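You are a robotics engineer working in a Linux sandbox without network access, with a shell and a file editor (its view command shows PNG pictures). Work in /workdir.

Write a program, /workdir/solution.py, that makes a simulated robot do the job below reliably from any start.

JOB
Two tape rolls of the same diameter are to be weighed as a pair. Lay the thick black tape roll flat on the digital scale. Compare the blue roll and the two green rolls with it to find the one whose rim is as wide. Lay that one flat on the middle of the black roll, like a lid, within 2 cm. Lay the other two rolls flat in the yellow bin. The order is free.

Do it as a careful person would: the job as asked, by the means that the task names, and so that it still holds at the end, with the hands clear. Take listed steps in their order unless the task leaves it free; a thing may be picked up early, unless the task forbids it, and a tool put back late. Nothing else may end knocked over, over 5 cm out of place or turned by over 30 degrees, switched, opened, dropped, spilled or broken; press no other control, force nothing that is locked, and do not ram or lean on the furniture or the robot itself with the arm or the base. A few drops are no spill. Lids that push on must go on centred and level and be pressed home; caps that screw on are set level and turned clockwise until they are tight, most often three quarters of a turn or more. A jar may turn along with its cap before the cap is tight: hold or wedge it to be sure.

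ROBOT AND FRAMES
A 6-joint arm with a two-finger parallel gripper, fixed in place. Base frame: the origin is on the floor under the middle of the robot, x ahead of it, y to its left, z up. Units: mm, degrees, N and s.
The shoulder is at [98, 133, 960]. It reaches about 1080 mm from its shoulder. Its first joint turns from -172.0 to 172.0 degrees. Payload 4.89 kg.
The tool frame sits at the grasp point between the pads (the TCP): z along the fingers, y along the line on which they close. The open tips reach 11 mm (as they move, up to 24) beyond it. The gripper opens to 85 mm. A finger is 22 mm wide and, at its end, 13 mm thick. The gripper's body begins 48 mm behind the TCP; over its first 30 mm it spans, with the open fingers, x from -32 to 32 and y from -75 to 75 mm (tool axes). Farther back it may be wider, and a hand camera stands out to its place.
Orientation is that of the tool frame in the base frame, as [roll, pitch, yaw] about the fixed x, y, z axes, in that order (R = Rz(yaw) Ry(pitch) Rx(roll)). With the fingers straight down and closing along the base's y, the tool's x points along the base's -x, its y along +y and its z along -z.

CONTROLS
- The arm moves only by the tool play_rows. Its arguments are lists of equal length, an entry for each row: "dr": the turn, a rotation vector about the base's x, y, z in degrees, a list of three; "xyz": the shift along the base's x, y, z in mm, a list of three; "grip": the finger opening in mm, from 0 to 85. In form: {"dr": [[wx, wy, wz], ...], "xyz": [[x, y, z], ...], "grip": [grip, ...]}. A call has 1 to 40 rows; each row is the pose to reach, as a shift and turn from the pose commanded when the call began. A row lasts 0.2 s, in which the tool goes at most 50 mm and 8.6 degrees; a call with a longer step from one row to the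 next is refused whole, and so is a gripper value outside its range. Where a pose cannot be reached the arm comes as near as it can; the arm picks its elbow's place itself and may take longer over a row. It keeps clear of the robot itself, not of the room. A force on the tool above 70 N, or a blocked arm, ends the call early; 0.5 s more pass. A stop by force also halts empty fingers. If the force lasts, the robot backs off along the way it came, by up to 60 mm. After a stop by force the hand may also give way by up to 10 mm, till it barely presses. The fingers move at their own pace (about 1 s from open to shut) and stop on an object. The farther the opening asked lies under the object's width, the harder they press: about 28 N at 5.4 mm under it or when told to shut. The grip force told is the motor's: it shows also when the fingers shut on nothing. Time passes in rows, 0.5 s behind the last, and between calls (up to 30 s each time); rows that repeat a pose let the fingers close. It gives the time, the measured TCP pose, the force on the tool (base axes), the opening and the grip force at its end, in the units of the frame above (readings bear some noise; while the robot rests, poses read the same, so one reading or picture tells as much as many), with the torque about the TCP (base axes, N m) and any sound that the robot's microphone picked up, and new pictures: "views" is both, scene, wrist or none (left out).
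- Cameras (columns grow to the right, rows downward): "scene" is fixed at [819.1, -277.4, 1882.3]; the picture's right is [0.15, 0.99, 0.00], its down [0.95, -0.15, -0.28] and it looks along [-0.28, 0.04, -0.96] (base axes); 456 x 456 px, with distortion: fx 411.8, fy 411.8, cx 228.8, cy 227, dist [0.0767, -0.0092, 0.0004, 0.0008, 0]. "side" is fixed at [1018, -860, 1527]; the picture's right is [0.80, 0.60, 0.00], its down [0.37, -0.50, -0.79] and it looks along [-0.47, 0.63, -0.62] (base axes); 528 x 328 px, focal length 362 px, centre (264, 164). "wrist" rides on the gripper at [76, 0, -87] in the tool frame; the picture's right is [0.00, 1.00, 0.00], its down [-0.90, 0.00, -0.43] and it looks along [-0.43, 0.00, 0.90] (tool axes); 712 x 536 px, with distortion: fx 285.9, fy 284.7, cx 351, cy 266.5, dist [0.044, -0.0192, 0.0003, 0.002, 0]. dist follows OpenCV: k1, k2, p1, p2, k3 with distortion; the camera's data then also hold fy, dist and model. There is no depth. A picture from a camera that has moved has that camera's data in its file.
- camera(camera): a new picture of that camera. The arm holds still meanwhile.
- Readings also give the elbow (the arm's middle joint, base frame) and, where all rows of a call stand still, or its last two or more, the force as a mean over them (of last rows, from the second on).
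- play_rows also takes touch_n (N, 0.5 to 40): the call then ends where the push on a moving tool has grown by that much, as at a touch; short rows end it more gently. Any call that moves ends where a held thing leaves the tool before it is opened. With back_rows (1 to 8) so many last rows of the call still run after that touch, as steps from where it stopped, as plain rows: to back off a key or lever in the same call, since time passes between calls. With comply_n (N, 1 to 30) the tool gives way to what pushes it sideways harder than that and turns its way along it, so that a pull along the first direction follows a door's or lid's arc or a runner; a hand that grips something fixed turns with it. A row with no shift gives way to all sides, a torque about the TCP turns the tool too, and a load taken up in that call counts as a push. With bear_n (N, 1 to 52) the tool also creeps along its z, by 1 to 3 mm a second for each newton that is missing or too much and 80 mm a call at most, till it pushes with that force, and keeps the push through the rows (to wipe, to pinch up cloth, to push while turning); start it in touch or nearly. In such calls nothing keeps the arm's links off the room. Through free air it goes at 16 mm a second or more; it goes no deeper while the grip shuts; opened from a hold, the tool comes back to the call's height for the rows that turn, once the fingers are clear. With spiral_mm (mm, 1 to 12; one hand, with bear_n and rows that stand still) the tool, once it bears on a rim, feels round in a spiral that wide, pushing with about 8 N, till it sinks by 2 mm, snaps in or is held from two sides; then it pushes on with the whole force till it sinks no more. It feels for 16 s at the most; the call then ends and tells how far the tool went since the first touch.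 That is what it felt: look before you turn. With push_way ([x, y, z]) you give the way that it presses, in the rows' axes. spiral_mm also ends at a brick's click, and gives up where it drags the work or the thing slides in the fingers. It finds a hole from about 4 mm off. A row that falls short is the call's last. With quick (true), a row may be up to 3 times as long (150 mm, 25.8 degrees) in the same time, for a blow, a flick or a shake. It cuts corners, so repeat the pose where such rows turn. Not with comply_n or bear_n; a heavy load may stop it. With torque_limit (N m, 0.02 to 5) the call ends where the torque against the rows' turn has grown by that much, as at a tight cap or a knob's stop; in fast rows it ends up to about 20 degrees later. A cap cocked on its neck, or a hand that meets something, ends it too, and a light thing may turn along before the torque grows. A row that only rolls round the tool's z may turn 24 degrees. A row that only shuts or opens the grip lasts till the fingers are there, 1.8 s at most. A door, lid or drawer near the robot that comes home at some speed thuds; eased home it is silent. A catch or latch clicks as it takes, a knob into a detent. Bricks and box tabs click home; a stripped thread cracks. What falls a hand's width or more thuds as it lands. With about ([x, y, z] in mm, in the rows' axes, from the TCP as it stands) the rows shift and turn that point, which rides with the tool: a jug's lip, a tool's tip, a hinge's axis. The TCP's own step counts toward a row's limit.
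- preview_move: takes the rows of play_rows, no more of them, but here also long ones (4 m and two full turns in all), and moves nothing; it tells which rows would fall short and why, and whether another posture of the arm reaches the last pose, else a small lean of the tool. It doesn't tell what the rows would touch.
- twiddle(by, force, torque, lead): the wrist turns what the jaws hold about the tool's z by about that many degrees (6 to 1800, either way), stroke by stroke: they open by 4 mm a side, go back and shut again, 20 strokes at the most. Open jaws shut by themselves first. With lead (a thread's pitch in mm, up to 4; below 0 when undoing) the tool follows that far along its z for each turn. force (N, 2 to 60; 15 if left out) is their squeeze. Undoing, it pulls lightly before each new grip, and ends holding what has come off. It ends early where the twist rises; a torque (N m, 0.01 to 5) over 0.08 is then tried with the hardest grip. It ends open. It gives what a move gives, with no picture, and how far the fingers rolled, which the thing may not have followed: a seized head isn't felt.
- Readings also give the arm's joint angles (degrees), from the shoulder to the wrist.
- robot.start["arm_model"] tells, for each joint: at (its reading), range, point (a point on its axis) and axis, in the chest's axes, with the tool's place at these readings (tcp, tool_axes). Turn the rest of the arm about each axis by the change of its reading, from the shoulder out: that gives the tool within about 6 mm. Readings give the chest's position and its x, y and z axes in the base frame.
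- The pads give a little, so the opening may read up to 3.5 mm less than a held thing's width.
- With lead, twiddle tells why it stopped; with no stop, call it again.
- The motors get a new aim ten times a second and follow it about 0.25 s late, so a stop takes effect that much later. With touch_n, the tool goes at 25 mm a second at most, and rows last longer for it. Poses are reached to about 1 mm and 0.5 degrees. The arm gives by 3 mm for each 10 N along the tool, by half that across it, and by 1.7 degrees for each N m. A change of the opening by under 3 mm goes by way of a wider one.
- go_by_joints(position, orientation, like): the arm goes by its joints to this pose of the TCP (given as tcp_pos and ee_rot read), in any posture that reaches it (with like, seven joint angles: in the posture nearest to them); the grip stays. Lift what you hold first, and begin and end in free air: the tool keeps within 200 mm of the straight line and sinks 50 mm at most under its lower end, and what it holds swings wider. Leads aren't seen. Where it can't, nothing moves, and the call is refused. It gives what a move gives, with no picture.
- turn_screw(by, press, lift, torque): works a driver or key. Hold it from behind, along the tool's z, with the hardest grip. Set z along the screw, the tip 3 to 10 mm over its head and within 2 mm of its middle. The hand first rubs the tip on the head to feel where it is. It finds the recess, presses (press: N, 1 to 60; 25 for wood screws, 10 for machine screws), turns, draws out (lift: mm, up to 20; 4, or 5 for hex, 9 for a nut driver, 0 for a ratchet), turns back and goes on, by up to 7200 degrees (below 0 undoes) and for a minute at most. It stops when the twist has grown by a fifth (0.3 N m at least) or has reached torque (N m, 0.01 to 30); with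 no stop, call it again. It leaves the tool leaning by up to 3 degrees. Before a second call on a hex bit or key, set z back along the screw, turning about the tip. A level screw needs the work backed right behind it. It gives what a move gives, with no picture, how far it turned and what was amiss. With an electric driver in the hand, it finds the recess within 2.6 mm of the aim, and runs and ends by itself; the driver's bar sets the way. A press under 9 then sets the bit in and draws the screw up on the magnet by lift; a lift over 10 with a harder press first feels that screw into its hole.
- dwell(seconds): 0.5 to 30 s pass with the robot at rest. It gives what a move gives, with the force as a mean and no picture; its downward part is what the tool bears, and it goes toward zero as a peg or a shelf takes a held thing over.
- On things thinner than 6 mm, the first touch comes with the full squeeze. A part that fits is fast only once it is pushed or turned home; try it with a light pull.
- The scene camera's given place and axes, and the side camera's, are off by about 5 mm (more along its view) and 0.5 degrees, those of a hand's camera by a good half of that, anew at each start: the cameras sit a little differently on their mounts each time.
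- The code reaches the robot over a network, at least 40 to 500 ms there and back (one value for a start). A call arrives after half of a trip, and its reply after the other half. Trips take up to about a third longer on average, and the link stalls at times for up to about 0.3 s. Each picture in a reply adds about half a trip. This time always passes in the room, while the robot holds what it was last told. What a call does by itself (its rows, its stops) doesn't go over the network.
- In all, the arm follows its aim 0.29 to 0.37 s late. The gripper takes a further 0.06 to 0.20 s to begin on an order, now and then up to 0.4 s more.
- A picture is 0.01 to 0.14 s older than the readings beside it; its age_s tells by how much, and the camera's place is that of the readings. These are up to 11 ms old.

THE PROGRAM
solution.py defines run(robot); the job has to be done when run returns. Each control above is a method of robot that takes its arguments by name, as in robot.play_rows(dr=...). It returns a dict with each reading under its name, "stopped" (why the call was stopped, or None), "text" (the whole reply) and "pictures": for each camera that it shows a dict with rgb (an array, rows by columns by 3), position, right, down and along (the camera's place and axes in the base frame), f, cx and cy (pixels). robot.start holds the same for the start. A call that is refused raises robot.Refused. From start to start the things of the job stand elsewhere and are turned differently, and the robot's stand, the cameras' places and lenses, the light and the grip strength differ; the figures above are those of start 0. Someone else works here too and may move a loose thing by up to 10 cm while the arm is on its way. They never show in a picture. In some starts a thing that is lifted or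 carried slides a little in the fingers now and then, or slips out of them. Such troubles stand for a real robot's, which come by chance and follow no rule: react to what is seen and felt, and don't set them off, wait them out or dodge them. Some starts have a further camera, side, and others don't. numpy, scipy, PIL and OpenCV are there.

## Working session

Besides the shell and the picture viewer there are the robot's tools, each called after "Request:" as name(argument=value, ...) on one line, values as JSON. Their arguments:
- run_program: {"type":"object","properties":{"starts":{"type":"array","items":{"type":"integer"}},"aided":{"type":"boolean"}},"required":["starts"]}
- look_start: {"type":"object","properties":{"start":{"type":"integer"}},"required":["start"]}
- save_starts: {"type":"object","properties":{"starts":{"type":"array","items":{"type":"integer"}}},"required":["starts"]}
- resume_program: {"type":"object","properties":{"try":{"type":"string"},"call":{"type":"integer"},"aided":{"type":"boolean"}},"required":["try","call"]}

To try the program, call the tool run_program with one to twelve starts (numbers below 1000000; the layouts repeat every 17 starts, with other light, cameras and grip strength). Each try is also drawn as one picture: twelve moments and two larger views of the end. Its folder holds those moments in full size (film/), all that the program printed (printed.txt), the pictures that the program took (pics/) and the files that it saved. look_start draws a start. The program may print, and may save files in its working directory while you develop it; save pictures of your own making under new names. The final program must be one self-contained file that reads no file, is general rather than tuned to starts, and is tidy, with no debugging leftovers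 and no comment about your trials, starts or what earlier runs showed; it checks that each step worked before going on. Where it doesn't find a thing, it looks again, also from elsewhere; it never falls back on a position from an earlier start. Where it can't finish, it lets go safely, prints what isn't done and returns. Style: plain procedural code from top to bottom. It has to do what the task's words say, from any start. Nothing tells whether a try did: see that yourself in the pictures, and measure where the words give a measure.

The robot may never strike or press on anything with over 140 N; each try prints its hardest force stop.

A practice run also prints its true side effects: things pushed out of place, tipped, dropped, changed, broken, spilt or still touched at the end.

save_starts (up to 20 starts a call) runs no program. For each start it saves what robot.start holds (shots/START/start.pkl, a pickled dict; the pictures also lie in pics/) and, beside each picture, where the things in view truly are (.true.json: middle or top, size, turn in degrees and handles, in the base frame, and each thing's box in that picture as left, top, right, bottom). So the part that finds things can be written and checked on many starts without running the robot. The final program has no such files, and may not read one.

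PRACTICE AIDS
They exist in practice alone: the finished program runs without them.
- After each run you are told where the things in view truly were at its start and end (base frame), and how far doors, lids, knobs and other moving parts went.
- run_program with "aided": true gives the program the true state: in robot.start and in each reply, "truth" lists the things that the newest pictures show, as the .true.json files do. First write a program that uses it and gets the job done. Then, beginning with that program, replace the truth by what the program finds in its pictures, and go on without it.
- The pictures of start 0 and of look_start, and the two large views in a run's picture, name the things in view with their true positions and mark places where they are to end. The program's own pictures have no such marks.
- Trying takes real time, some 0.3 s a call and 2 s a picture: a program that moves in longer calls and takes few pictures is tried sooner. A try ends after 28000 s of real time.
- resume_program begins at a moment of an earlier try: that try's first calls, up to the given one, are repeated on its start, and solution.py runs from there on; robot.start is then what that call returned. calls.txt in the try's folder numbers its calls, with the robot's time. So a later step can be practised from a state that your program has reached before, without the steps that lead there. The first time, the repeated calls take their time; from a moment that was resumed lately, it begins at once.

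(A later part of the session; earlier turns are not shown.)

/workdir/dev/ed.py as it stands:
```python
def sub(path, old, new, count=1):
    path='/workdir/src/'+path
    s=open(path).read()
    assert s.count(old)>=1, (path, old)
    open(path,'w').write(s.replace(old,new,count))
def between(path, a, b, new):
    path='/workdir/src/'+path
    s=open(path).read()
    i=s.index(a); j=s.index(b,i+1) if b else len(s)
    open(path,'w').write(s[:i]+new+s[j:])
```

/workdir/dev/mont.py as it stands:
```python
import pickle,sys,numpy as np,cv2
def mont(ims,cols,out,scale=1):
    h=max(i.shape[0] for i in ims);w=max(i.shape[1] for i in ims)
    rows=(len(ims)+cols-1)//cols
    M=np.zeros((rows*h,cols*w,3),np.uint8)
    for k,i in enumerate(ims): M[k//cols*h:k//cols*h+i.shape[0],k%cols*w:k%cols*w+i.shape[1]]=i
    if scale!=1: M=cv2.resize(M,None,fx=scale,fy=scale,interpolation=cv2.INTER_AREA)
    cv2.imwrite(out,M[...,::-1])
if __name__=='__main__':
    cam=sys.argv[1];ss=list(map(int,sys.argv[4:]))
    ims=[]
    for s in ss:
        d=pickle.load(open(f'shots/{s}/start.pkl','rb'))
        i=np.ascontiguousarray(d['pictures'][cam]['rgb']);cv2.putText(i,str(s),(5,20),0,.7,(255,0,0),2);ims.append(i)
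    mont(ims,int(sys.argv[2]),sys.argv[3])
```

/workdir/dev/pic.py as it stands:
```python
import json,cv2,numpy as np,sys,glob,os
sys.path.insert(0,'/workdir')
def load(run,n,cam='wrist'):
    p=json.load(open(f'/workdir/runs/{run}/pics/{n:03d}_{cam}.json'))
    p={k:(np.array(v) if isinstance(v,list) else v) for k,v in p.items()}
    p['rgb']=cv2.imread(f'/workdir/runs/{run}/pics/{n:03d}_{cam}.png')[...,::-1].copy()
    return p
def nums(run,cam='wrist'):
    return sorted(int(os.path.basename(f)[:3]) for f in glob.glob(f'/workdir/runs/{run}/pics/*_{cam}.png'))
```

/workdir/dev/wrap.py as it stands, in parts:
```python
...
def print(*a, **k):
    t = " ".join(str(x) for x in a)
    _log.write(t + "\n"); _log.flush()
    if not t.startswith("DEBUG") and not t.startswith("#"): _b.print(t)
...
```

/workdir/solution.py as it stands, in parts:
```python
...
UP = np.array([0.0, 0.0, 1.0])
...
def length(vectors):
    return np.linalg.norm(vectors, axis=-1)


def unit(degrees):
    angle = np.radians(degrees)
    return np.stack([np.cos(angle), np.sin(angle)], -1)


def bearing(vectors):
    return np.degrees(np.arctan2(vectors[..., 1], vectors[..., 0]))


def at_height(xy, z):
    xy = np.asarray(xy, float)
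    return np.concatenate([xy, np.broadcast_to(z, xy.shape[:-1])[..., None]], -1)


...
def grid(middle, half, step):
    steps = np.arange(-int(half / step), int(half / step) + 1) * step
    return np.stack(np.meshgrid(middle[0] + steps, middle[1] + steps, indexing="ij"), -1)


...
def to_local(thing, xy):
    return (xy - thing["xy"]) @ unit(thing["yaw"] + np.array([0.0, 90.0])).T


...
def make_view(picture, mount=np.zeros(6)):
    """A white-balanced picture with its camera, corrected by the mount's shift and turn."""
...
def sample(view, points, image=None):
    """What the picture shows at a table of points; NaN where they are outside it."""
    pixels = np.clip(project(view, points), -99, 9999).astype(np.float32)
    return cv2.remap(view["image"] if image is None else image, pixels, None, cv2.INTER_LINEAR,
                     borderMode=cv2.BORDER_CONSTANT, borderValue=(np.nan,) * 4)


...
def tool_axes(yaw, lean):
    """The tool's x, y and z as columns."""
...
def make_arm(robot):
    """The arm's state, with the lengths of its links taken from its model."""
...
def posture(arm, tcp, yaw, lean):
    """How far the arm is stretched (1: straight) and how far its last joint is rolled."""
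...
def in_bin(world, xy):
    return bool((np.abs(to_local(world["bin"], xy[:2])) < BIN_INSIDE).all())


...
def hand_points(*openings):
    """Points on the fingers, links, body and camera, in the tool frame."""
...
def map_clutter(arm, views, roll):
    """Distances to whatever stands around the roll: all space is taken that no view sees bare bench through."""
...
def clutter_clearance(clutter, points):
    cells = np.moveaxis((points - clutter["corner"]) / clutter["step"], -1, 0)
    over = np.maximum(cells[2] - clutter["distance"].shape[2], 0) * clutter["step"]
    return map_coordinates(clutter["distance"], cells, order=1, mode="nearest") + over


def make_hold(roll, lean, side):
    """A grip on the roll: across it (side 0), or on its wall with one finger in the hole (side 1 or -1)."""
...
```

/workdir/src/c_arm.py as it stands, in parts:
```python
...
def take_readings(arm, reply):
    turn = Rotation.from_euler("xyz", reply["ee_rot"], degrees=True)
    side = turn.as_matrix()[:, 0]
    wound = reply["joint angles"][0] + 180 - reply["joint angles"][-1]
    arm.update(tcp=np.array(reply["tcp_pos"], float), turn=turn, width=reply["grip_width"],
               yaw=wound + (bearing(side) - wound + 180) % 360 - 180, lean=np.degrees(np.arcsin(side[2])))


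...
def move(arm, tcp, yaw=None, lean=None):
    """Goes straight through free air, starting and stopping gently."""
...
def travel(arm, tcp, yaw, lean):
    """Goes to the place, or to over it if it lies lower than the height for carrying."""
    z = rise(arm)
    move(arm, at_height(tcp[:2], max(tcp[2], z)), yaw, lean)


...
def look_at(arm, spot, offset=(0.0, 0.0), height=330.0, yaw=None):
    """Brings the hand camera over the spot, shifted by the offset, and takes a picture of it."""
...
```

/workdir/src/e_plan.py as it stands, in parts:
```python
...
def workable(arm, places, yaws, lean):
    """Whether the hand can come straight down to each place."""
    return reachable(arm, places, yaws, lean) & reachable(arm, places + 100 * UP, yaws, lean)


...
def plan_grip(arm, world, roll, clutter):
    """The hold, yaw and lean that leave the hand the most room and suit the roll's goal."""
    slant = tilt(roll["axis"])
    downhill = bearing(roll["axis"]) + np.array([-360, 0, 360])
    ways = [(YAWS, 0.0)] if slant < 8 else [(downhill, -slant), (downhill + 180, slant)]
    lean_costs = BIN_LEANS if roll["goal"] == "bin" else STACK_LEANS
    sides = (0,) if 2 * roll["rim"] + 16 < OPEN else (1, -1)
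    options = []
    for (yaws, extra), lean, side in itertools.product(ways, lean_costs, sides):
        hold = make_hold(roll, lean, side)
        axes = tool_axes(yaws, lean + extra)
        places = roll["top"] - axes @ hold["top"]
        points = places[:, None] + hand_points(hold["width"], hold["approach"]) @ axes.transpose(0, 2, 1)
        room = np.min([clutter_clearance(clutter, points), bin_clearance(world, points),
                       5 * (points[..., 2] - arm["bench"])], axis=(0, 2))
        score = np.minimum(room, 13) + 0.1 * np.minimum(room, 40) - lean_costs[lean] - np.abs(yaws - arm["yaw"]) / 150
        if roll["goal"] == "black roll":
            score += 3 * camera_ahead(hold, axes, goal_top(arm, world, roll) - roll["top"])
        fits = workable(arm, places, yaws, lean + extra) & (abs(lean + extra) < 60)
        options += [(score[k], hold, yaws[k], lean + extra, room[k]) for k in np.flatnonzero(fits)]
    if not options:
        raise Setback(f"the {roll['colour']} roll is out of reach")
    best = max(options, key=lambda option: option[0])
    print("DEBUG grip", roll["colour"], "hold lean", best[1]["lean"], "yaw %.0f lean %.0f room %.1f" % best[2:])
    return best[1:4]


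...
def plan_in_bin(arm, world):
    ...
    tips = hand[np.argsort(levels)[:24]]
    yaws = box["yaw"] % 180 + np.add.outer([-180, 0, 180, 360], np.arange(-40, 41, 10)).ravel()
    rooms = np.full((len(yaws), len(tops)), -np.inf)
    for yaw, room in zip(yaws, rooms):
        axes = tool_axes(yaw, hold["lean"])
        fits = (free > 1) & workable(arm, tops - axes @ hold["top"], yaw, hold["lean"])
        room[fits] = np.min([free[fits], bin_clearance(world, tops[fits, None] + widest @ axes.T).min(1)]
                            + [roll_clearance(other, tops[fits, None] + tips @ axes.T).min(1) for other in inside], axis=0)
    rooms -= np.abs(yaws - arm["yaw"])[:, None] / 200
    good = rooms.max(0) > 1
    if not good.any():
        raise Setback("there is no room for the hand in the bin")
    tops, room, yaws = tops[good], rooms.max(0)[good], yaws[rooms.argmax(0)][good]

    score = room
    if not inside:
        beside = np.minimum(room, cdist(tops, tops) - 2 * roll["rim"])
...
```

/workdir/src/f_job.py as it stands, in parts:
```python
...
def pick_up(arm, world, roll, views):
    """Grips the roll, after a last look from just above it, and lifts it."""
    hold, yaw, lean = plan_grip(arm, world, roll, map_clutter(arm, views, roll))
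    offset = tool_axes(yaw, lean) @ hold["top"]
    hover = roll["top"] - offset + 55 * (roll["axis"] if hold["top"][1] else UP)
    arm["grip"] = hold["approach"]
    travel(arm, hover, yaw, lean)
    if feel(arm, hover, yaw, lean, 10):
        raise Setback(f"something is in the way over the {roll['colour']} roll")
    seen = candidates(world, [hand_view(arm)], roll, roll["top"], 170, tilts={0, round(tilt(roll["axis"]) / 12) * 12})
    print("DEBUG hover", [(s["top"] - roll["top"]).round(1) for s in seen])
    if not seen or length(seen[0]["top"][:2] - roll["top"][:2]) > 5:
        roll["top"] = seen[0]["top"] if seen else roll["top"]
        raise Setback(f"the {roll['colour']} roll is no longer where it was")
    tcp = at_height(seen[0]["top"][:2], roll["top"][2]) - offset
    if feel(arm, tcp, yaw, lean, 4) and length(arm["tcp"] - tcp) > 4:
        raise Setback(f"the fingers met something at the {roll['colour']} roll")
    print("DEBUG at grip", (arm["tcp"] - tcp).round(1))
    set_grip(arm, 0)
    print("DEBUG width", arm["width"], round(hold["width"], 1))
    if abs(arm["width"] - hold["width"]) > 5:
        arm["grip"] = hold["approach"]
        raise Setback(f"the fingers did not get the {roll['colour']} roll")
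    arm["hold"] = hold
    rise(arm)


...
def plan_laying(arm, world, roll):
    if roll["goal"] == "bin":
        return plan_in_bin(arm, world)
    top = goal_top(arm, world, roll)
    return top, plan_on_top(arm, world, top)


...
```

```bash
cd /workdir; for s in 1 4 6 11; do echo "== $s"; grep -v '^#' runs/006_start$s/log.txt | grep -v "DEBUG bin {\|DEBUG scale\|Rims\|at grip\|width" | sed 's/DEBUG //; s/np.float64//g; s/array//g' | cut -c1-110 | tr '\n' '|' ; echo; grep  "left the tool" runs/006_start$s/log.txt | cut -c1-150; done
```

```text
== 1
mount [-0.51  2.08  1.1   0.09  0.27 -0.05] [5, 4, 5, 3] 0.49|located black [ 625.  -205.1  898. ] tilt 0.0 cover 1.00|grip black hold lean 0 yaw 0 lean 0 room 44.7|hover [([-57.6, -50.6,  -2.2])]|Setback: the black roll is no longer where it was|located black [ 567.2 -255.   898. ] tilt 0.2 cover 1.00|grip black hold lean 0 yaw 10 lean 0 room 47.9|hover [([-0.3, -1. , -0.5])]|in hand [-0.4 -1.7  0.2] tilt 0.5 cover 0.82|goal (([ 0.9, -1.1]), (0.0))|down [-0.2  0.  -1.1] sag 0.4 True|confirm black [(([ 343.5, -443.3,  915.8]), (2.7), 1.0)]|located blue [731.8 -50.  875.2] tilt 0.5 cover 1.00|grip blue hold lean 0 yaw 185 lean 0 room 13.9|hover [([ 0.9,  0.3, -0.6])]|in hand [1.1 0.2 0.5] tilt 0.3 cover 0.78|goal [([ 0.3,  0.5, -0.1])]|down [ 0.4  0.2 -0.7] sag 0.2 True|confirm blue [(([ 343.1, -443.3,  940.1]), (1.3), 1.0)]|located green [ 743.5 -290.2  869.4] tilt 0.7 cover 1.00|grip green hold lean 14 yaw 240 lean 14 room 17.9|hover [([-0.1,  0.6, -1.2])]|bin [-27. -27.] yaw 207 room 11.3 pair 11.3|in hand [ 0.8  0.1 -1.1] tilt 0.3 cover 1.00|goal (([0.2, 0.3]), (-0.0))|bin [-27. -27.] yaw 207 room 11.8 pair 11.6|down [ 0.3 -0.  -0.9] sag 0.2 True|confirm green [(([ 469.4, -691.5,  871.4]), (4.0), 1.0)]|located green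 [ 821.2 -527.7  869. ] tilt 1.0 cover 1.00|grip green hold lean 14 yaw 290 lean 14 room 18.1|hover [([-0.6,  0.3, -1.2])]|bin [24. 27.] yaw 47 room 11.6 pair 11.6|in hand [-0.5 -1.9 -0.9] tilt 0.3 cover 1.00|goal (([ 0.2, -0.4]), (0.0))|bin [27. 24.] yaw 37 room 12.8 pair 12.8|down [-0.6 -1.1 -0.6] sag 0.1 True|confirm green [(([ 494.9, -622. ,  870.8]), (2.4), 1.0)]|confirm blue [(([ 342.8, -443.6,  940. ]), (2.1), 1.0)]|confirm green [(([ 469.1, -692.1,  872.1]), (4.0), 1.0)]|confirm green [(([ 494.9, -621.9,  871.4]), (4.4), 1.0)]|Done.|real 511 cpu 48|
== 4
mount [-3.71  1.62  0.47 -0.05  0.18 -0.17] [5, 4, 5, 4] 0.17|located black [ 567.  -104.7  899.8] tilt 0.4 cover 1.00|grip black hold lean 0 yaw 10 lean 0 room 53.4|hover [([-0.4,  0.7,  0.1])]|in hand [ 0.3 -0.6  1.3] tilt 0.5 cover 0.78|goal (([-0.2,  0.9]), (0.3))|down [0.4 0.3 2.1] sag 0.5 True|confirm black [(([ 416.4, -374.9,  917.5]), (1.9), 1.0)]|located blue [797.4  42.8 876.7] tilt 0.5 cover 1.00|grip blue hold lean 0 yaw 190 lean 0 room 23.8|hover [([0.5, 1.2, 0.2])]|goal [([-0.8,  0.4,  0.2])]|down [-0.4 -0.   0. ] sag 0.0 True|confirm blue [(([ 416. , -375.6,  942.1]), (1.9), 1.0)]|located green [ 725.7 -226.2  871.1] tilt 0.3 cover 1.00|grip green hold lean 14 yaw 295 lean 14 room 21.2|hover [([-0.4,  0.6, -0.4])]|bin [-27. -27.] yaw 225 room 11.2 pair 11.1|in hand [ 0.3 -0.3 -0.6] tilt 1.0 cover 1.00|goal (([-2.9,  3.9]), (-0.0))|bin [-27. -27.] yaw 225 room 11.9 pair 11.1|down [1.3 0.1 2. ] sag 0.4 True|confirm green [(([ 574. , -627.1,  874.7]), (4.6), 1.0)]|located green [ 603.  -400.3  870.9] tilt 0.8 cover 1.00|grip green hold lean 14 yaw 190 lean 14 room 22.2|hover [([ 1.1,  0.5, -0.8])]|Setback: the fingers met something at the green roll|located green [ 618.3 -468.4  871.1] tilt 0.9 cover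 1.00|located green [ 618.3 -468.1  870.9] tilt 0.1 cover 0.92|grip green hold lean 14 yaw 225 lean 14 room 15.6|hover [([ 0.6,  0.7, -0.6])]|bin [24. 27.] yaw 65 room 12.3 pair 12.3|in hand [ 0.4 -1.1  0.8] tilt 0.3 cover 1.00|goal (([-2. ,  1.7]), (-0.0))|bin [27. 24.] yaw 55 room 13.0 pair 13.0|down [0.9 0.1 1.8] sag 0.1 True|confirm green [(([ 578. , -550.9,  873.8]), (5.3), 1.0)]|confirm blue [(([ 416.5, -375.8,  941.9]), (1.5), 1.0)]|confirm green [(([ 574.7, -627.2,  874.2]), (2.1), 1.0)]|confirm green [(([ 578. , -551.1,  873.6]), (2.2), 1.0)]|Done.|real 503 cpu 47|
== 6
mount [ 0.92  1.36 -7.36  0.17  0.01  0.07] [5, 5, 5, 5] 0.39|located black [ 518.6 -287.1  898.9] tilt 0.3 cover 1.00|grip black hold lean 0 yaw -10 lean 0 room 92.1|hover [([ 35.7, -57.2,  -0.2])]|Setback: the black roll is no longer where it was|located black [ 554.8 -343.2  898.6] tilt 0.4 cover 1.00|grip black hold lean 0 yaw -10 lean 0 room 47.4|hover [([-0.3, -0.6, -0. ])]|in hand [-1.3 -1.1  0.3] tilt 0.3 cover 0.82|goal (([-1.1,  0.1]), (-0.3))|down [ 0.4 -0.   0.7] sag 0.2 True|confirm black [(([ 416. , -443.2,  916.6]), (2.1), 1.0)]|located blue [769.7  -3.3 875.9] tilt 0.6 cover 1.00|grip blue hold lean 0 yaw 195 lean 0 room 14.8|hover [([0.1, 0.5, 0.1])]|in hand [0.1 0.6 1.1] tilt 0.4 cover 0.79|goal [([0.7, 1.2, 0.1])]|down [-0.3 -1.1 -0.5] sag 0.4 True|confirm blue [(([ 415.6, -444.6,  941.6]), (2.1), 1.0)]|located green [ 640.5 -409.5  869.8] tilt 0.6 cover 1.00|grip green hold lean 17 yaw 225 lean 17 room 17.1|hover [([ 0.2,  0.1, -0.1])]|bin [-27. -27.] yaw -22 room 10.8 pair 10.8|in hand [-0.6 -0.4 -0.4] tilt 0.1 cover 1.00|goal (([-0.4,  0.3]), (-0.0))|bin [27. 27.] yaw 158 room 11.5 pair 11.4|down [-0.3  0.1  0.6] sag 0.2 True|confirm green [(([ 524.8, -579.7,  873.5]), (3.7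), 1.0)]|located green [ 730.3 -220.7  870.1] tilt 0.1 cover 1.00|grip green hold lean 14 yaw 230 lean 14 room 19.9|hover [([ 0.1,  0.3, -0.4])]|bin [-24. -27.] yaw -22 room 12.2 pair 12.2|in hand [-0.8 -0.6 -0.2] tilt 0.2 cover 1.00|goal (([-0.2,  0.1]), (0.0))|bin [-27. -24.] yaw -32 room 13.0 pair 13.0|down [-0.3  1.3  0.2] sag 0.2 True|confirm green [(([ 601.1, -576.4,  873.5]), (3.1), 1.0)]|confirm blue [(([ 415.1, -445. ,  941.4]), (1.2), 1.0)]|confirm green [(([ 524.2, -580. ,  873.5]), (2.3), 1.0)]|confirm green [(([ 601.2, -576.6,  873.4]), (0.6), 1.0)]|Done.|real 516 cpu 46|
== 11
mount [ 0.72  0.3   5.17 -0.19 -0.24  0.31] [4, 4, 5, 3] 0.27|located black [ 509.7 -226.3  899.2] tilt 0.1 cover 1.00|grip black hold lean 0 yaw 0 lean 0 room 49.0|hover [([0. , 0.2, 0.4])]|Setback: the black roll slipped out of the fingers|located black [ 500.1 -229.1  899.1] tilt 0.1 cover 1.00|grip black hold lean 0 yaw 0 lean 0 room 49.5|hover [([ 0.1, -0.2,  0.3])]|in hand [ 0.7 -0.   0.3] tilt 0.6 cover 0.81|goal (([-0.5,  0.1]), (0.3))|down [-0.6 -0.3  0.9] sag 0.4 True|confirm black [(([ 415.5, -445.2,  917.3]), (1.9), 1.0)]|located blue [810.1  10.8 876.1] tilt 0.1 cover 1.00|grip blue hold lean 0 yaw 190 lean 0 room 19.1|hover [([0.2, 1.1, 0.5])]|Setback: the blue roll slipped out of the fingers|located blue [ 604.8 -252.2  876. ] tilt 0.2 cover 1.00|located blue [ 604.4 -252.1  876.7] tilt 0.7 cover 0.67|grip blue hold lean 0 yaw 200 lean 0 room 22.3|hover [([ 0.1,  0.5, -0.3])]|in hand [ 0.5  1.2 -1. ] tilt 0.2 cover 0.76|goal [([-0.3,  0.4,  0.1])]|down [ 0.6 -0.3  0.4] sag 0.3 True|confirm blue [(([ 415.8, -445.5,  942.2]), (1.4), 1.0)]|located green [ 797.2 -274.5  870.4] tilt 0.3 cover 1.00|grip green hold lean 14 yaw 260 lean 14 room 19.4|hover [([-0.1,  0.5, -0.1])]|bin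 [-27. -27.] yaw 136 room 10.9 pair 10.9|in hand [1.2 0.7 0.2] tilt 0.4 cover 1.00|goal (([1.5, 1.6]), (0.3))|bin [ 27. -27.] yaw -44 room 11.9 pair 11.8|down [-0.1  0.3  4.8] sag 0.2 True|confirm green [(([ 544. , -636.9,  874.2]), (3.2), 1.0)]|located green [ 869.6 -481.3  870.2] tilt 0.3 cover 1.00|grip green hold lean 17 yaw 5 lean 17 room -7.5|hover [([-0.4, -0.3,  0. ])]|Setback: the green roll slipped out of the fingers|located green [ 865.9 -487.6  870.8] tilt 0.8 cover 1.00|grip green hold lean 17 yaw 0 lean 17 room -7.8|hover [([-0.5, -0.2, -0.4])]|bin [-27.  27.] yaw 116 room 11.6 pair 11.6|in hand [ 1.7 -0.6 -1.4] tilt 0.2 cover 1.00|goal (([1.4, 1. ]), (0.2))|bin [-27.  27.] yaw 126 room 12.8 pair 12.8|down [-0.  -0.   0.3] sag 0.1 True|confirm green [(([ 540.9, -561.4,  874.1]), (1.5), 1.0)]|confirm blue [(([ 416.5, -445.8,  942.1]), (0.7), 1.0)]|confirm green [(([ 544.2, -636.8,  874. ]), (1.6), 1.0)]|confirm green [(([ 540.4, -561.2,  874.4]), (2.8), 1.0)]|Done.|real 569 cpu 53|
# 32 t74 9 rows g0  [508.9, -271.9, 1018.0] w 0.0 F [-0.6, -0.3, -0.2] M [-0.03, 0.0, 0.03] stopped in row 9: the held thing left the tool; the comman
# 68 t158 29 rows g0  [544.5, -378.7, 1012.5] w 0.0 F [-0.1, -1.3, 0.2] M [0.1, -0.06, -0.02] stopped in row 23: the held thing left the tool; the com
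# 131 t301 9 rows g0  [861.4, -479.0, 1002.7] w 0.1 F [-0.2, -0.3, -0.1] M [0.02, -0.01, 0.0] stopped in row 9: the held thing left the tool; the comm
```

```bash
cd /workdir && grep -B9 -A8 "fingers met" runs/006_start4/log.txt | cut -c1-260; echo; grep -B7 "down \[-0.1  0.3  4.8" runs/006_start11/log.txt | cut -c1-200; grep -A12 "room -7.5" runs/006_start11/log.txt | cut -c1-160 | grep -v truth; python3 - <<'E'
import glob,json
for f in sorted(glob.glob('/workdir/runs/006_start11/pics/*_wrist.json')):
    p=json.load(open(f))['position']
    if p[0]>720 and p[1]<-350: print(f[-14:],p)
E
```

```text
#   truth [('duct', [416.0, -374.0, 892.0], 0), ('digi', [416.0, -373.0, 868.0], None), ('mask', [416.0, -375.0, 928.0], 0), ('insu', [603.0, -400.0, 859.0], 0), ('done', [573.0, -587.0, 854.0], None), ('insu', [574.0, -627.0, 863.0], 0)]
DEBUG located green [ 603.  -400.3  870.9] tilt 0.8 cover 1.00
DEBUG grip green hold lean 14 yaw 190 lean 14 room 22.2
# 94 t224 9 rows g80  [603.5, -401.8, 1011.0] w 80.4 F [0.4, 0.1, 0.3] M [0.0, -0.04, -0.01]  
# 95 t228 8 rows g80 touch [607.6, -399.5, 928.1] w 80.4 F [0.9, 1.1, 0.0] M [-0.03, 0.01, 0.03]  
# 96 camera {'camera': 'wrist'}
#   truth [('duct', [416.0, -374.0, 892.0], 0), ('digi', [416.0, -373.0, 868.0], None), ('mask', [416.0, -375.0, 928.0], 0), ('insu', [603.0, -400.0, 859.0], 0), ('done', [573.0, -587.0, 854.0], None), ('insu', [574.0, -627.0, 863.0], 0)]
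DEBUG hover [array([ 1.1,  0.5, -0.8])]
# 97 t231 13 rows g80 touch [607.1, -400.0, 883.6] w 80.4 F [0.1, 0.5, 1.5] M [-0.07, -0.03, 0.01] stopped in row 13: the force on the tool changed by as much as was asked; the commanded pose now lies on the row's line, as far along as the tool got ["stopped i
Setback: the fingers met something at the green roll
# 98 t233 3 rows g80  [607.1, -400.0, 883.7] w 80.4 F [0.8, 1.0, 1.3] M [-0.06, -0.06, 0.03]  
# 99 t235 7 rows g80 touch [606.9, -400.2, 918.3] w 80.4 F [0.0, -0.6, -0.7] M [0.0, 0.01, -0.02]  
# 100 t237 6 rows g80  [605.9, -400.2, 1009.4] w 80.4 F [0.5, -0.1, 0.6] M [0.02, 0.0, 0.03]  
# 101 t239 6 rows g85  [597.6, -327.4, 1094.8] w 85.4 F [-0.9, 0.6, -0.3] M [-0.02, 0.01, 0.02]  
# 102 camera {'camera': 'wrist'}
#   truth [('duct', [416.0, -374.0, 892.0], 0), ('digi', [416.0, -373.0, 868.0], None), ('mask', [416.0, -375.0, 928.0], 0), ('insu', [618.0, -468.0, 859.0], 0), ('done', [573.0, -587.0, 854.0], None), ('insu', [574.0, -627.0, 863.0], 0)]
# 103 t241 9 rows g85  [658.3, -485.0, 1092.1] w 85.4 F [1.5, 0.5, 0.5] M [0.02, 0.01, -0.01]  
# 104 camera {'camera': 'wrist'}

DEBUG in hand [1.2 0.7 0.2] tilt 0.4 cover 1.00
DEBUG goal (array([1.5, 1.6]), np.float64(0.3))
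DEBUG bin [ 27. -27.] yaw -44 room 11.9 pair 11.8
# 111 t256 23 rows g0  [523.7, -619.1, 1010.4] w 59.8 F [0.4, 0.7, 0.4] M [0.0, 0.01, 0.0]  
# 112 t261 23 rows g0  [542.2, -635.9, 1011.4] w 59.8 F [0.9, 0.4, -0.8] M [-0.02, -0.03, 0.03]  
# 113 t267 25 rows g0 touch [541.8, -634.3, 885.4] w 59.8 F [0.7, 0.4, -0.3] M [-0.01, 0.01, -0.02]  
# 114 t268 10 rows g0 touch [542.0, -635.2, 882.9] w 59.8 F [0.4, 0.5, 0.1] M [0.04, 0.01, 0.02] stopped in row 4: the force on the tool changed by as much as was asked; the commanded pose now lies on
DEBUG down [-0.1  0.3  4.8] sag 0.2 True
DEBUG grip green hold lean 17 yaw 5 lean 17 room -7.5
# 126 t289 7 rows g79  [859.0, -477.3, 1011.0] w 79.3 F [0.1, 0.9, -0.4] M [-0.01, -0.04, -0.02]  
# 127 t293 8 rows g79 touch [866.5, -480.9, 929.2] w 79.3 F [-0.4, -0.5, 0.0] M [-0.01, -0.03, 0.02]  
# 128 camera {'camera': 'wrist'}
DEBUG hover [array([-0.4, -0.3,  0. ])]
# 129 t297 13 rows g79 touch [867.7, -482.4, 874.3] w 79.3 F [0.1, 0.6, -0.4] M [0.03, 0.0, -0.01]  
DEBUG at grip [ 1.8 -0.5 -0.3]
# 130 t298 3 rows g0  [867.7, -482.4, 874.5] w 60.7 F [-0.5, -0.1, -0.5] M [0.0, 0.01, 0.0]  
DEBUG width 60.7 61.4
# 131 t301 9 rows g0  [861.4, -479.0, 1002.7] w 0.1 F [-0.2, -0.3, -0.1] M [0.02, -0.01, 0.0] stopped in row 9: the held thing left the tool; the commanded pose
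Setback: the green roll slipped out of the fingers
# 132 t302 3 rows g85  [859.5, -477.3, 1011.0] w 78.4 F [0.4, -0.2, 0.2] M [0.0, 0.01, 0.01]  
125_wrist.json [807.1, -374.7, 1179.5]
151_wrist.json [783.7, -429.7, 1179.4]
153_wrist.json [827.7, -561.4, 1180.9]
155_wrist.json [902.2, -393.5, 1180.9]
159_wrist.json [914.5, -476.3, 1034.5]
165_wrist.json [780.0, -426.8, 1180.8]
167_wrist.json [820.6, -557.9, 1180.6]
170_wrist.json [897.6, -392.0, 1180.1]
173_wrist.json [910.3, -485.9, 1033.3]
```

```bash
cd /workdir && cat > dev/t9.py <<'E'
import sys;sys.path.insert(0,'dev')
from pic import *
from mont import mont
import solution as S, warnings
from solution import *
print=__builtins__.print
warnings.simplefilter('ignore')
run=sys.argv[1];mount=np.array(eval(sys.argv[2]));ns=eval(sys.argv[3]);top=eval(sys.argv[4]);yaw,lean=eval(sys.argv[5])
ims=[]
ps=[load(run,n) for n in ns]
vs=[make_view(p,mount) for p in ps]
roll={'top':np.array(top),'rim':30.7,'core':20.6,'height':19}
c=map_clutter({'bench':top[2]-19},vs[:3],roll)
h=c['taken'].sum(-1)*4
im=cv2.resize(cv2.applyColorMap(np.clip(h*1.8,0,255).astype(np.uint8),cv2.COLORMAP_TURBO)[...,::-1],(525,525),interpolation=cv2.INTER_NEAREST).copy()
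hold=make_hold(roll,lean,0);ax=tool_axes(yaw,lean);P=roll['top']-ax@hold['top']+hand_points(hold['width'],hold['approach'])@ax.T
d=clutter_clearance(c,P)
for p,dd in zip(P,d):
    cv2.circle(im,tuple(((p[:2]-top[:2])*1.75+262).astype(int)[::-1].tolist()),1 if dd>3 else 3,(255,255,255) if dd>3 else (255,0,255),-1)
print(P[d<3].round(),d[d<3].round(1))
ims.append(im)
for v in vs:
    ims.append((np.clip(np.nan_to_num(sample(v,at_height(grid(top,150,1/1.75),850.))),0,1)*255).astype(np.uint8))
mont(ims,3,'dev/m1.png')
E
python3 dev/t9.py 006_start11 "[0.72,0.3,5.17,-0.19,-0.24,0.31]" "(151,153,155,159)" "(869.6,-481.3,870.2)" "(5,17)"
```

```text
[[ 805. -459.  960.]
 [ 808. -459.  948.]
 [ 812. -458.  936.]
 [ 816. -458.  924.]
 [ 819. -458.  912.]
 [ 804. -445.  960.]
 [ 807. -445.  948.]
 [ 811. -444.  936.]
 [ 814. -444.  924.]
 [ 818. -444.  912.]
 [ 817. -458.  963.]
 [ 821. -457.  951.]
 [ 824. -457.  939.]
 [ 828. -457.  927.]
 [ 794. -460.  973.]
 [ 799. -459.  958.]
 [ 809. -458.  977.]
 [ 813. -458.  962.]
 [ 790. -480.  938.]
 [ 782. -472.  963.]
 [ 786. -472.  950.]
 [ 789. -471.  938.]
 [ 797. -471.  954.]
 [ 800. -470.  941.]] [-3.6 -3.9 -3.6 -4.8 -2.8 -1.2 -5.1 -6.2 -6.7 -5.3 -1.9 -2.3  0.6  2.6
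  0.4 -5.9  2.  -1.2 -0.6  0.7  2.3 -4.9 -1.6 -1.7]
```

View /workdir/dev/m1.png

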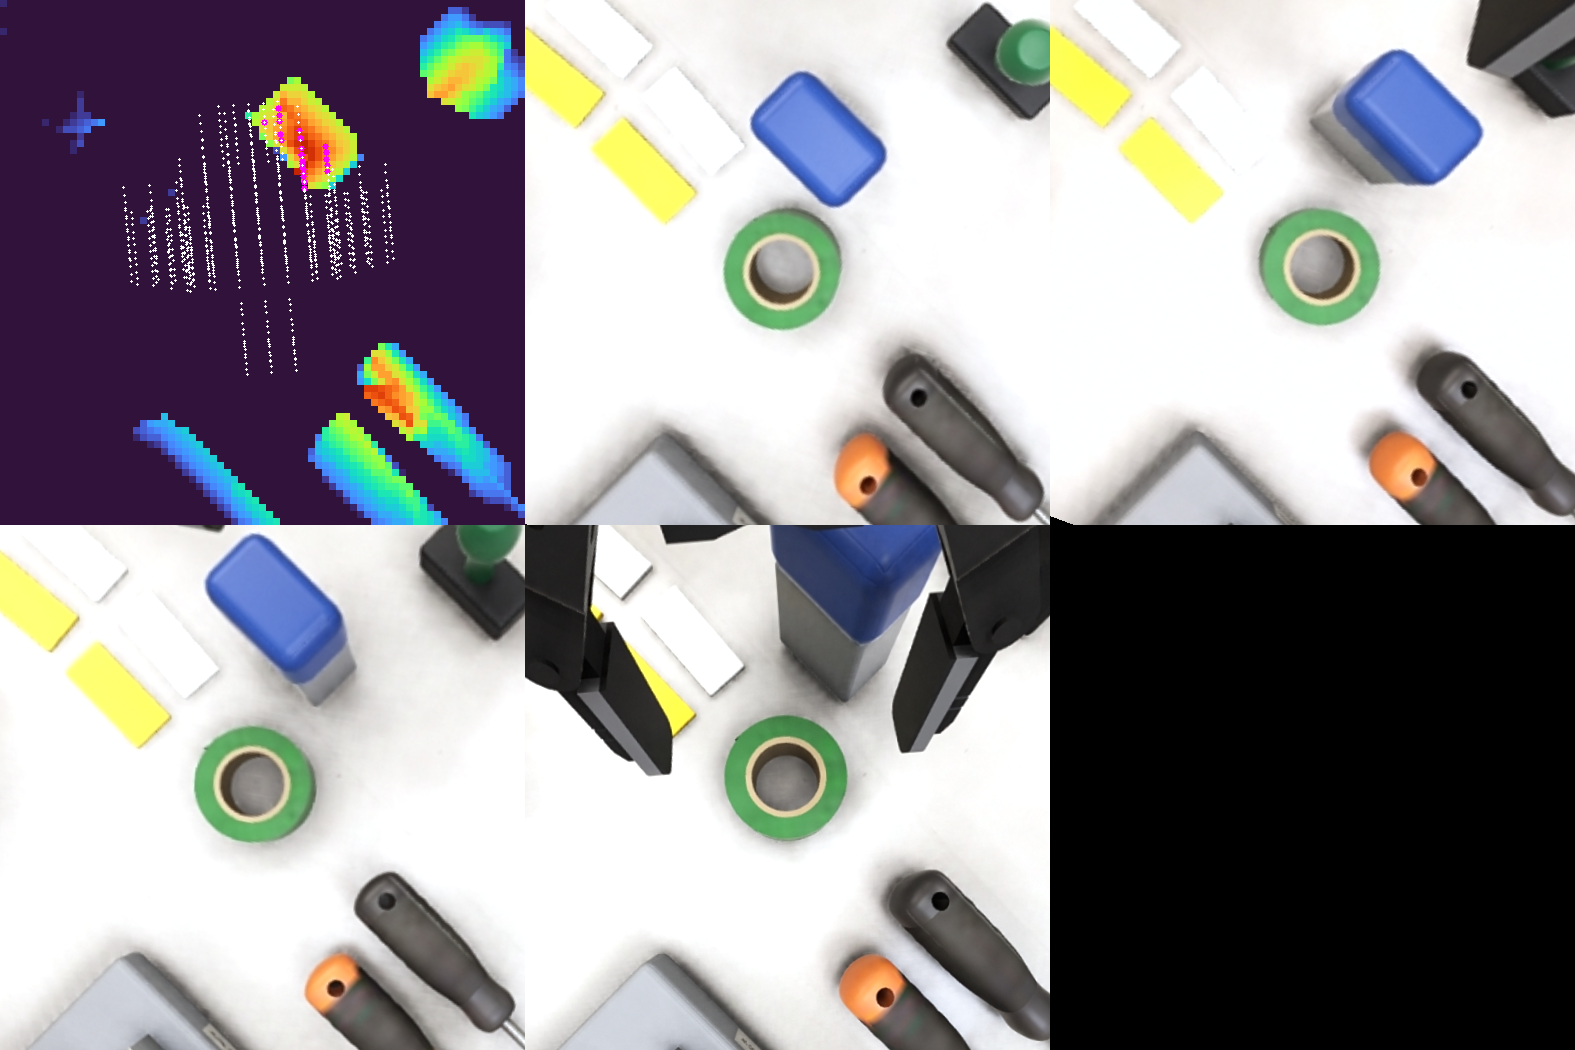

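```bash
cd /workdir && cat > dev/t11.py <<'E'
import sys;sys.path.insert(0,'dev')
from pic import *
import pickle
from solution import *
print=__builtins__.print
class R: start=pickle.load(open('/workdir/shots/11/start.pkl','rb'))
arm=make_arm(R); print({k:arm[k] for k in ('root','span','aside','wrist','hand')})
roll={'top':np.array((869.,-481,869)),'rim':30.7,'core':20.6,'height':19}
st={'xy':np.array([797,-455.]),'yaw':45}
yaws=np.arange(-100,100,10.)
print('   ',' '.join('%9d'%y for y in yaws))
for lean in (-12,-5,0,5,8,11,14,17,20,24,30):
    hold=make_hold(roll,lean,0);ax=tool_axes(yaws,lean);pl=roll['top']-ax@hold['top']
    P=pl[:,None]+hand_points(hold['width'],hold['approach'])@ax.transpose(0,2,1)
    q=np.concatenate([np.abs(to_local(st,P[...,:2]))-[27,18],P[...,2:]-932],-1)
    d=(length(np.maximum(q,0))+np.minimum(q.max(-1),0)).min(1)
    s0=posture(arm,pl,yaws,lean)[0];s1=posture(arm,pl+100*UP,yaws,lean)[0]
    print('%3d'%lean,' '.join('%3.0f/%.3f'%(a,max(b,c)) if b<1.0 else '%9s'%'-' for a,b,c in zip(d,s0,s1)))
E
python3 dev/t11.py
```

```text
{'root': array([ 60.1,   0. , 959.9]), 'span': np.float64(816.960350416219), 'aside': np.float64(133.94593), 'wrist': np.float64(100.00885710403857), 'hand': np.float64(242.02283999999997)}
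         -100       -90       -80       -70       -60       -50       -40       -30       -20       -10         0        10        20        30        40        50        60        70        80        90
-12         -         -         -         -         -         -         -         -         -         -         -         -         -         -         -         -         -         -         -         -
 -5         -         -         -         -         -         -         -         -         -         -         -         -         -         -         -         -         -         -         -         -
  0         -         -         -         -         -         -         -         -         -         -         -         -         -         -         -         -         -         -         -         -
  5         -         -         -         -         -         -         -         -         -         -         -         -         -         -         -         -         -         -         -         -
  8         -         -         -         -   0/1.024   6/1.021  10/1.019  11/1.018   8/1.019   5/1.021   2/1.025         -         -         -         -         -         -         -         -         -
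 11         -         - -14/1.023  -5/1.015  -3/1.009   3/1.005   7/1.002   8/1.001   4/1.003   3/1.006  -0/1.010  -5/1.017  -5/1.025         -         -         -         -         -         -         -
 14         - -18/1.023 -16/1.012  -8/1.002  -6/0.995  -1/0.989   3/0.986   4/0.985   1/0.986   1/0.990  -3/0.996  -8/1.004  -7/1.015 -11/1.026         -         -         -         -         -         -
 17         - -17/1.015 -17/1.001 -10/0.990  -9/0.980  -4/0.974   1/0.970   1/0.968  -1/0.970  -1/0.974  -5/0.982 -10/0.992  -9/1.004 -14/1.018         -         -         -         -         -         -
 20 -18/1.024 -17/1.007 -17/0.991 -11/0.977 -12/0.967  -7/0.959  -2/0.954  -2/0.952  -4/0.954  -3/0.959  -7/0.968 -12/0.979 -10/0.994 -16/1.011         -         -         -         -         -         -
 24 -18/1.017 -17/0.996 -18/0.977 -12/0.961 -15/0.949 -11/0.939  -6/0.933  -5/0.931  -7/0.934  -5/0.940 -10/0.950 -15/0.963 -12/0.980 -18/1.000 -15/1.022         -         -         -         -         -
 30 -17/1.006 -16/0.981 -18/0.958 -17/0.939 -15/0.923 -16/0.912 -11/0.905 -11/0.902 -10/0.904 -10/0.912 -14/0.923 -16/0.940 -14/0.961 -17/0.985 -15/1.013         -         -         -         -         -
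```

```bash
cd /workdir && python3 - <<'E'
import sys;sys.path.insert(0,'/workdir/dev')
from ed import *
sub('e_plan.py','''    return best[1:4]
''','''    return best[1:]
''')
sub('e_plan.py','"""The hold, yaw and lean that leave the hand the most room and suit the roll\'s goal."""','"""The hold, yaw and lean that suit the roll\'s goal and leave the hand the most room, and that room."""')
sub('e_plan.py','places + 100 * UP','places + 70 * UP')
sub('e_plan.py','''np.abs(yaws - arm["yaw"])[:, None] / 200''','''np.abs(yaws - arm["yaw"])[:, None] / 100''')
sub('f_job.py','''    hold, yaw, lean = plan_grip(arm, world, roll, map_clutter(arm, views, roll))
''','''    hold, yaw, lean, room = plan_grip(arm, world, roll, map_clutter(arm, views, roll))
    if room < 9:
        views = views + look_aslant(arm, roll["top"])
        hold, yaw, lean, room = plan_grip(arm, world, roll, map_clutter(arm, views, roll))
''')
s=open('/workdir/src/c_arm.py').read().rstrip('\n')
s+='''


def look_aslant(arm, spot):
    """Two pictures of the spot from low down, which show how tall things are."""
    inward = bearing(arm["root"][:2] - spot[:2])
    return [look_at(arm, spot, 235 * unit(inward + turn), 280) for turn in (-35.0, 45.0)]


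'''
open('/workdir/src/c_arm.py','w').write(s)
E
cat > dev/chaos.py <<'E'

# ======== chaos: drop each roll once at an awkward place
_lay = lay_down
_rng = np.random.default_rng()
def lay_down(arm, world, roll):
    if roll.get("dropped") or roll["goal"] not in CHAOS:
        return _lay(arm, world, roll)
    roll["dropped"] = True
    hold = arm["hold"]
    top, yaw = plan_laying(arm, world, roll)
    back = unit(bearing(roll["top"] - top))
    if roll["goal"] == "scale": spot = top[:2] + back * _rng.uniform(70, 125)
    elif roll["goal"] == "black roll": spot = top[:2] + back * _rng.uniform(35, 100)
    else:
        inside = [o for o in world["rolls"] if o is not roll and in_bin(world, o["top"])]
        if inside and _rng.random() < 0.6: spot = inside[0]["top"][:2] + unit(_rng.uniform(0, 360)) * _rng.uniform(10, 40)
        else:
            d = next(d for d in range(300) if not in_bin(world, top[:2] + back * d))
            spot = top[:2] + back * (d + 4 + _rng.uniform(-25, 25))
    travel(arm, at_height(spot, top[2]) - tool_axes(yaw, hold["lean"]) @ hold["top"], yaw, hold["lean"])
    print("DEBUG chaos drop", roll["colour"], spot.round())
    z = [[0.0, 0.0, 0.0]] * 3
    arm["robot"].play_rows(dr=z, xyz=z, grip=[85.0] * 3)
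    arm["robot"].play_rows(dr=z[:2], xyz=[[0, 0, 20.], [0, 0, 40.]], grip=[85.0] * 2)
    take_readings(arm, arm["robot"].play_rows(dr=z, xyz=z, grip=[0.0] * 3))
    move(arm, arm["tcp"])
E
cat > mk.sh <<'E'
#!/bin/bash
cd /workdir
if [ "$1" = final ]; then cat src/[a-z]_*.py | grep -v '"DEBUG' > solution.py
elif [ "$1" = chaos ]; then (cat src/[a-z]_*.py; echo "CHAOS = $2"; cat dev/chaos.py dev/wrap.py) > solution.py
else cat src/[a-z]_*.py dev/wrap.py > solution.py; fi
python3 -m py_compile solution.py
E
cat > dev/sum.sh <<'E'
#!/bin/bash
# usage: sum.sh runprefix [extra grep -v pattern]
for d in /workdir/runs/$1_start*; do echo "== ${d##*/}"; grep -v '^#' $d/log.txt | grep -v "DEBUG bin {\|DEBUG scale\|Rims\|at grip\|DEBUG width\|DEBUG mount${2:+\\|$2}" | sed 's/DEBUG //; s/np.float64//g; s/array//g; s/[][()]//g; s/  */ /g' | cut -c1-130 | tr '\n' '|' ; echo; done
E
chmod +x dev/sum.sh; ./mk.sh chaos '("scale","black roll","bin")'
```

```text
(no output)
```

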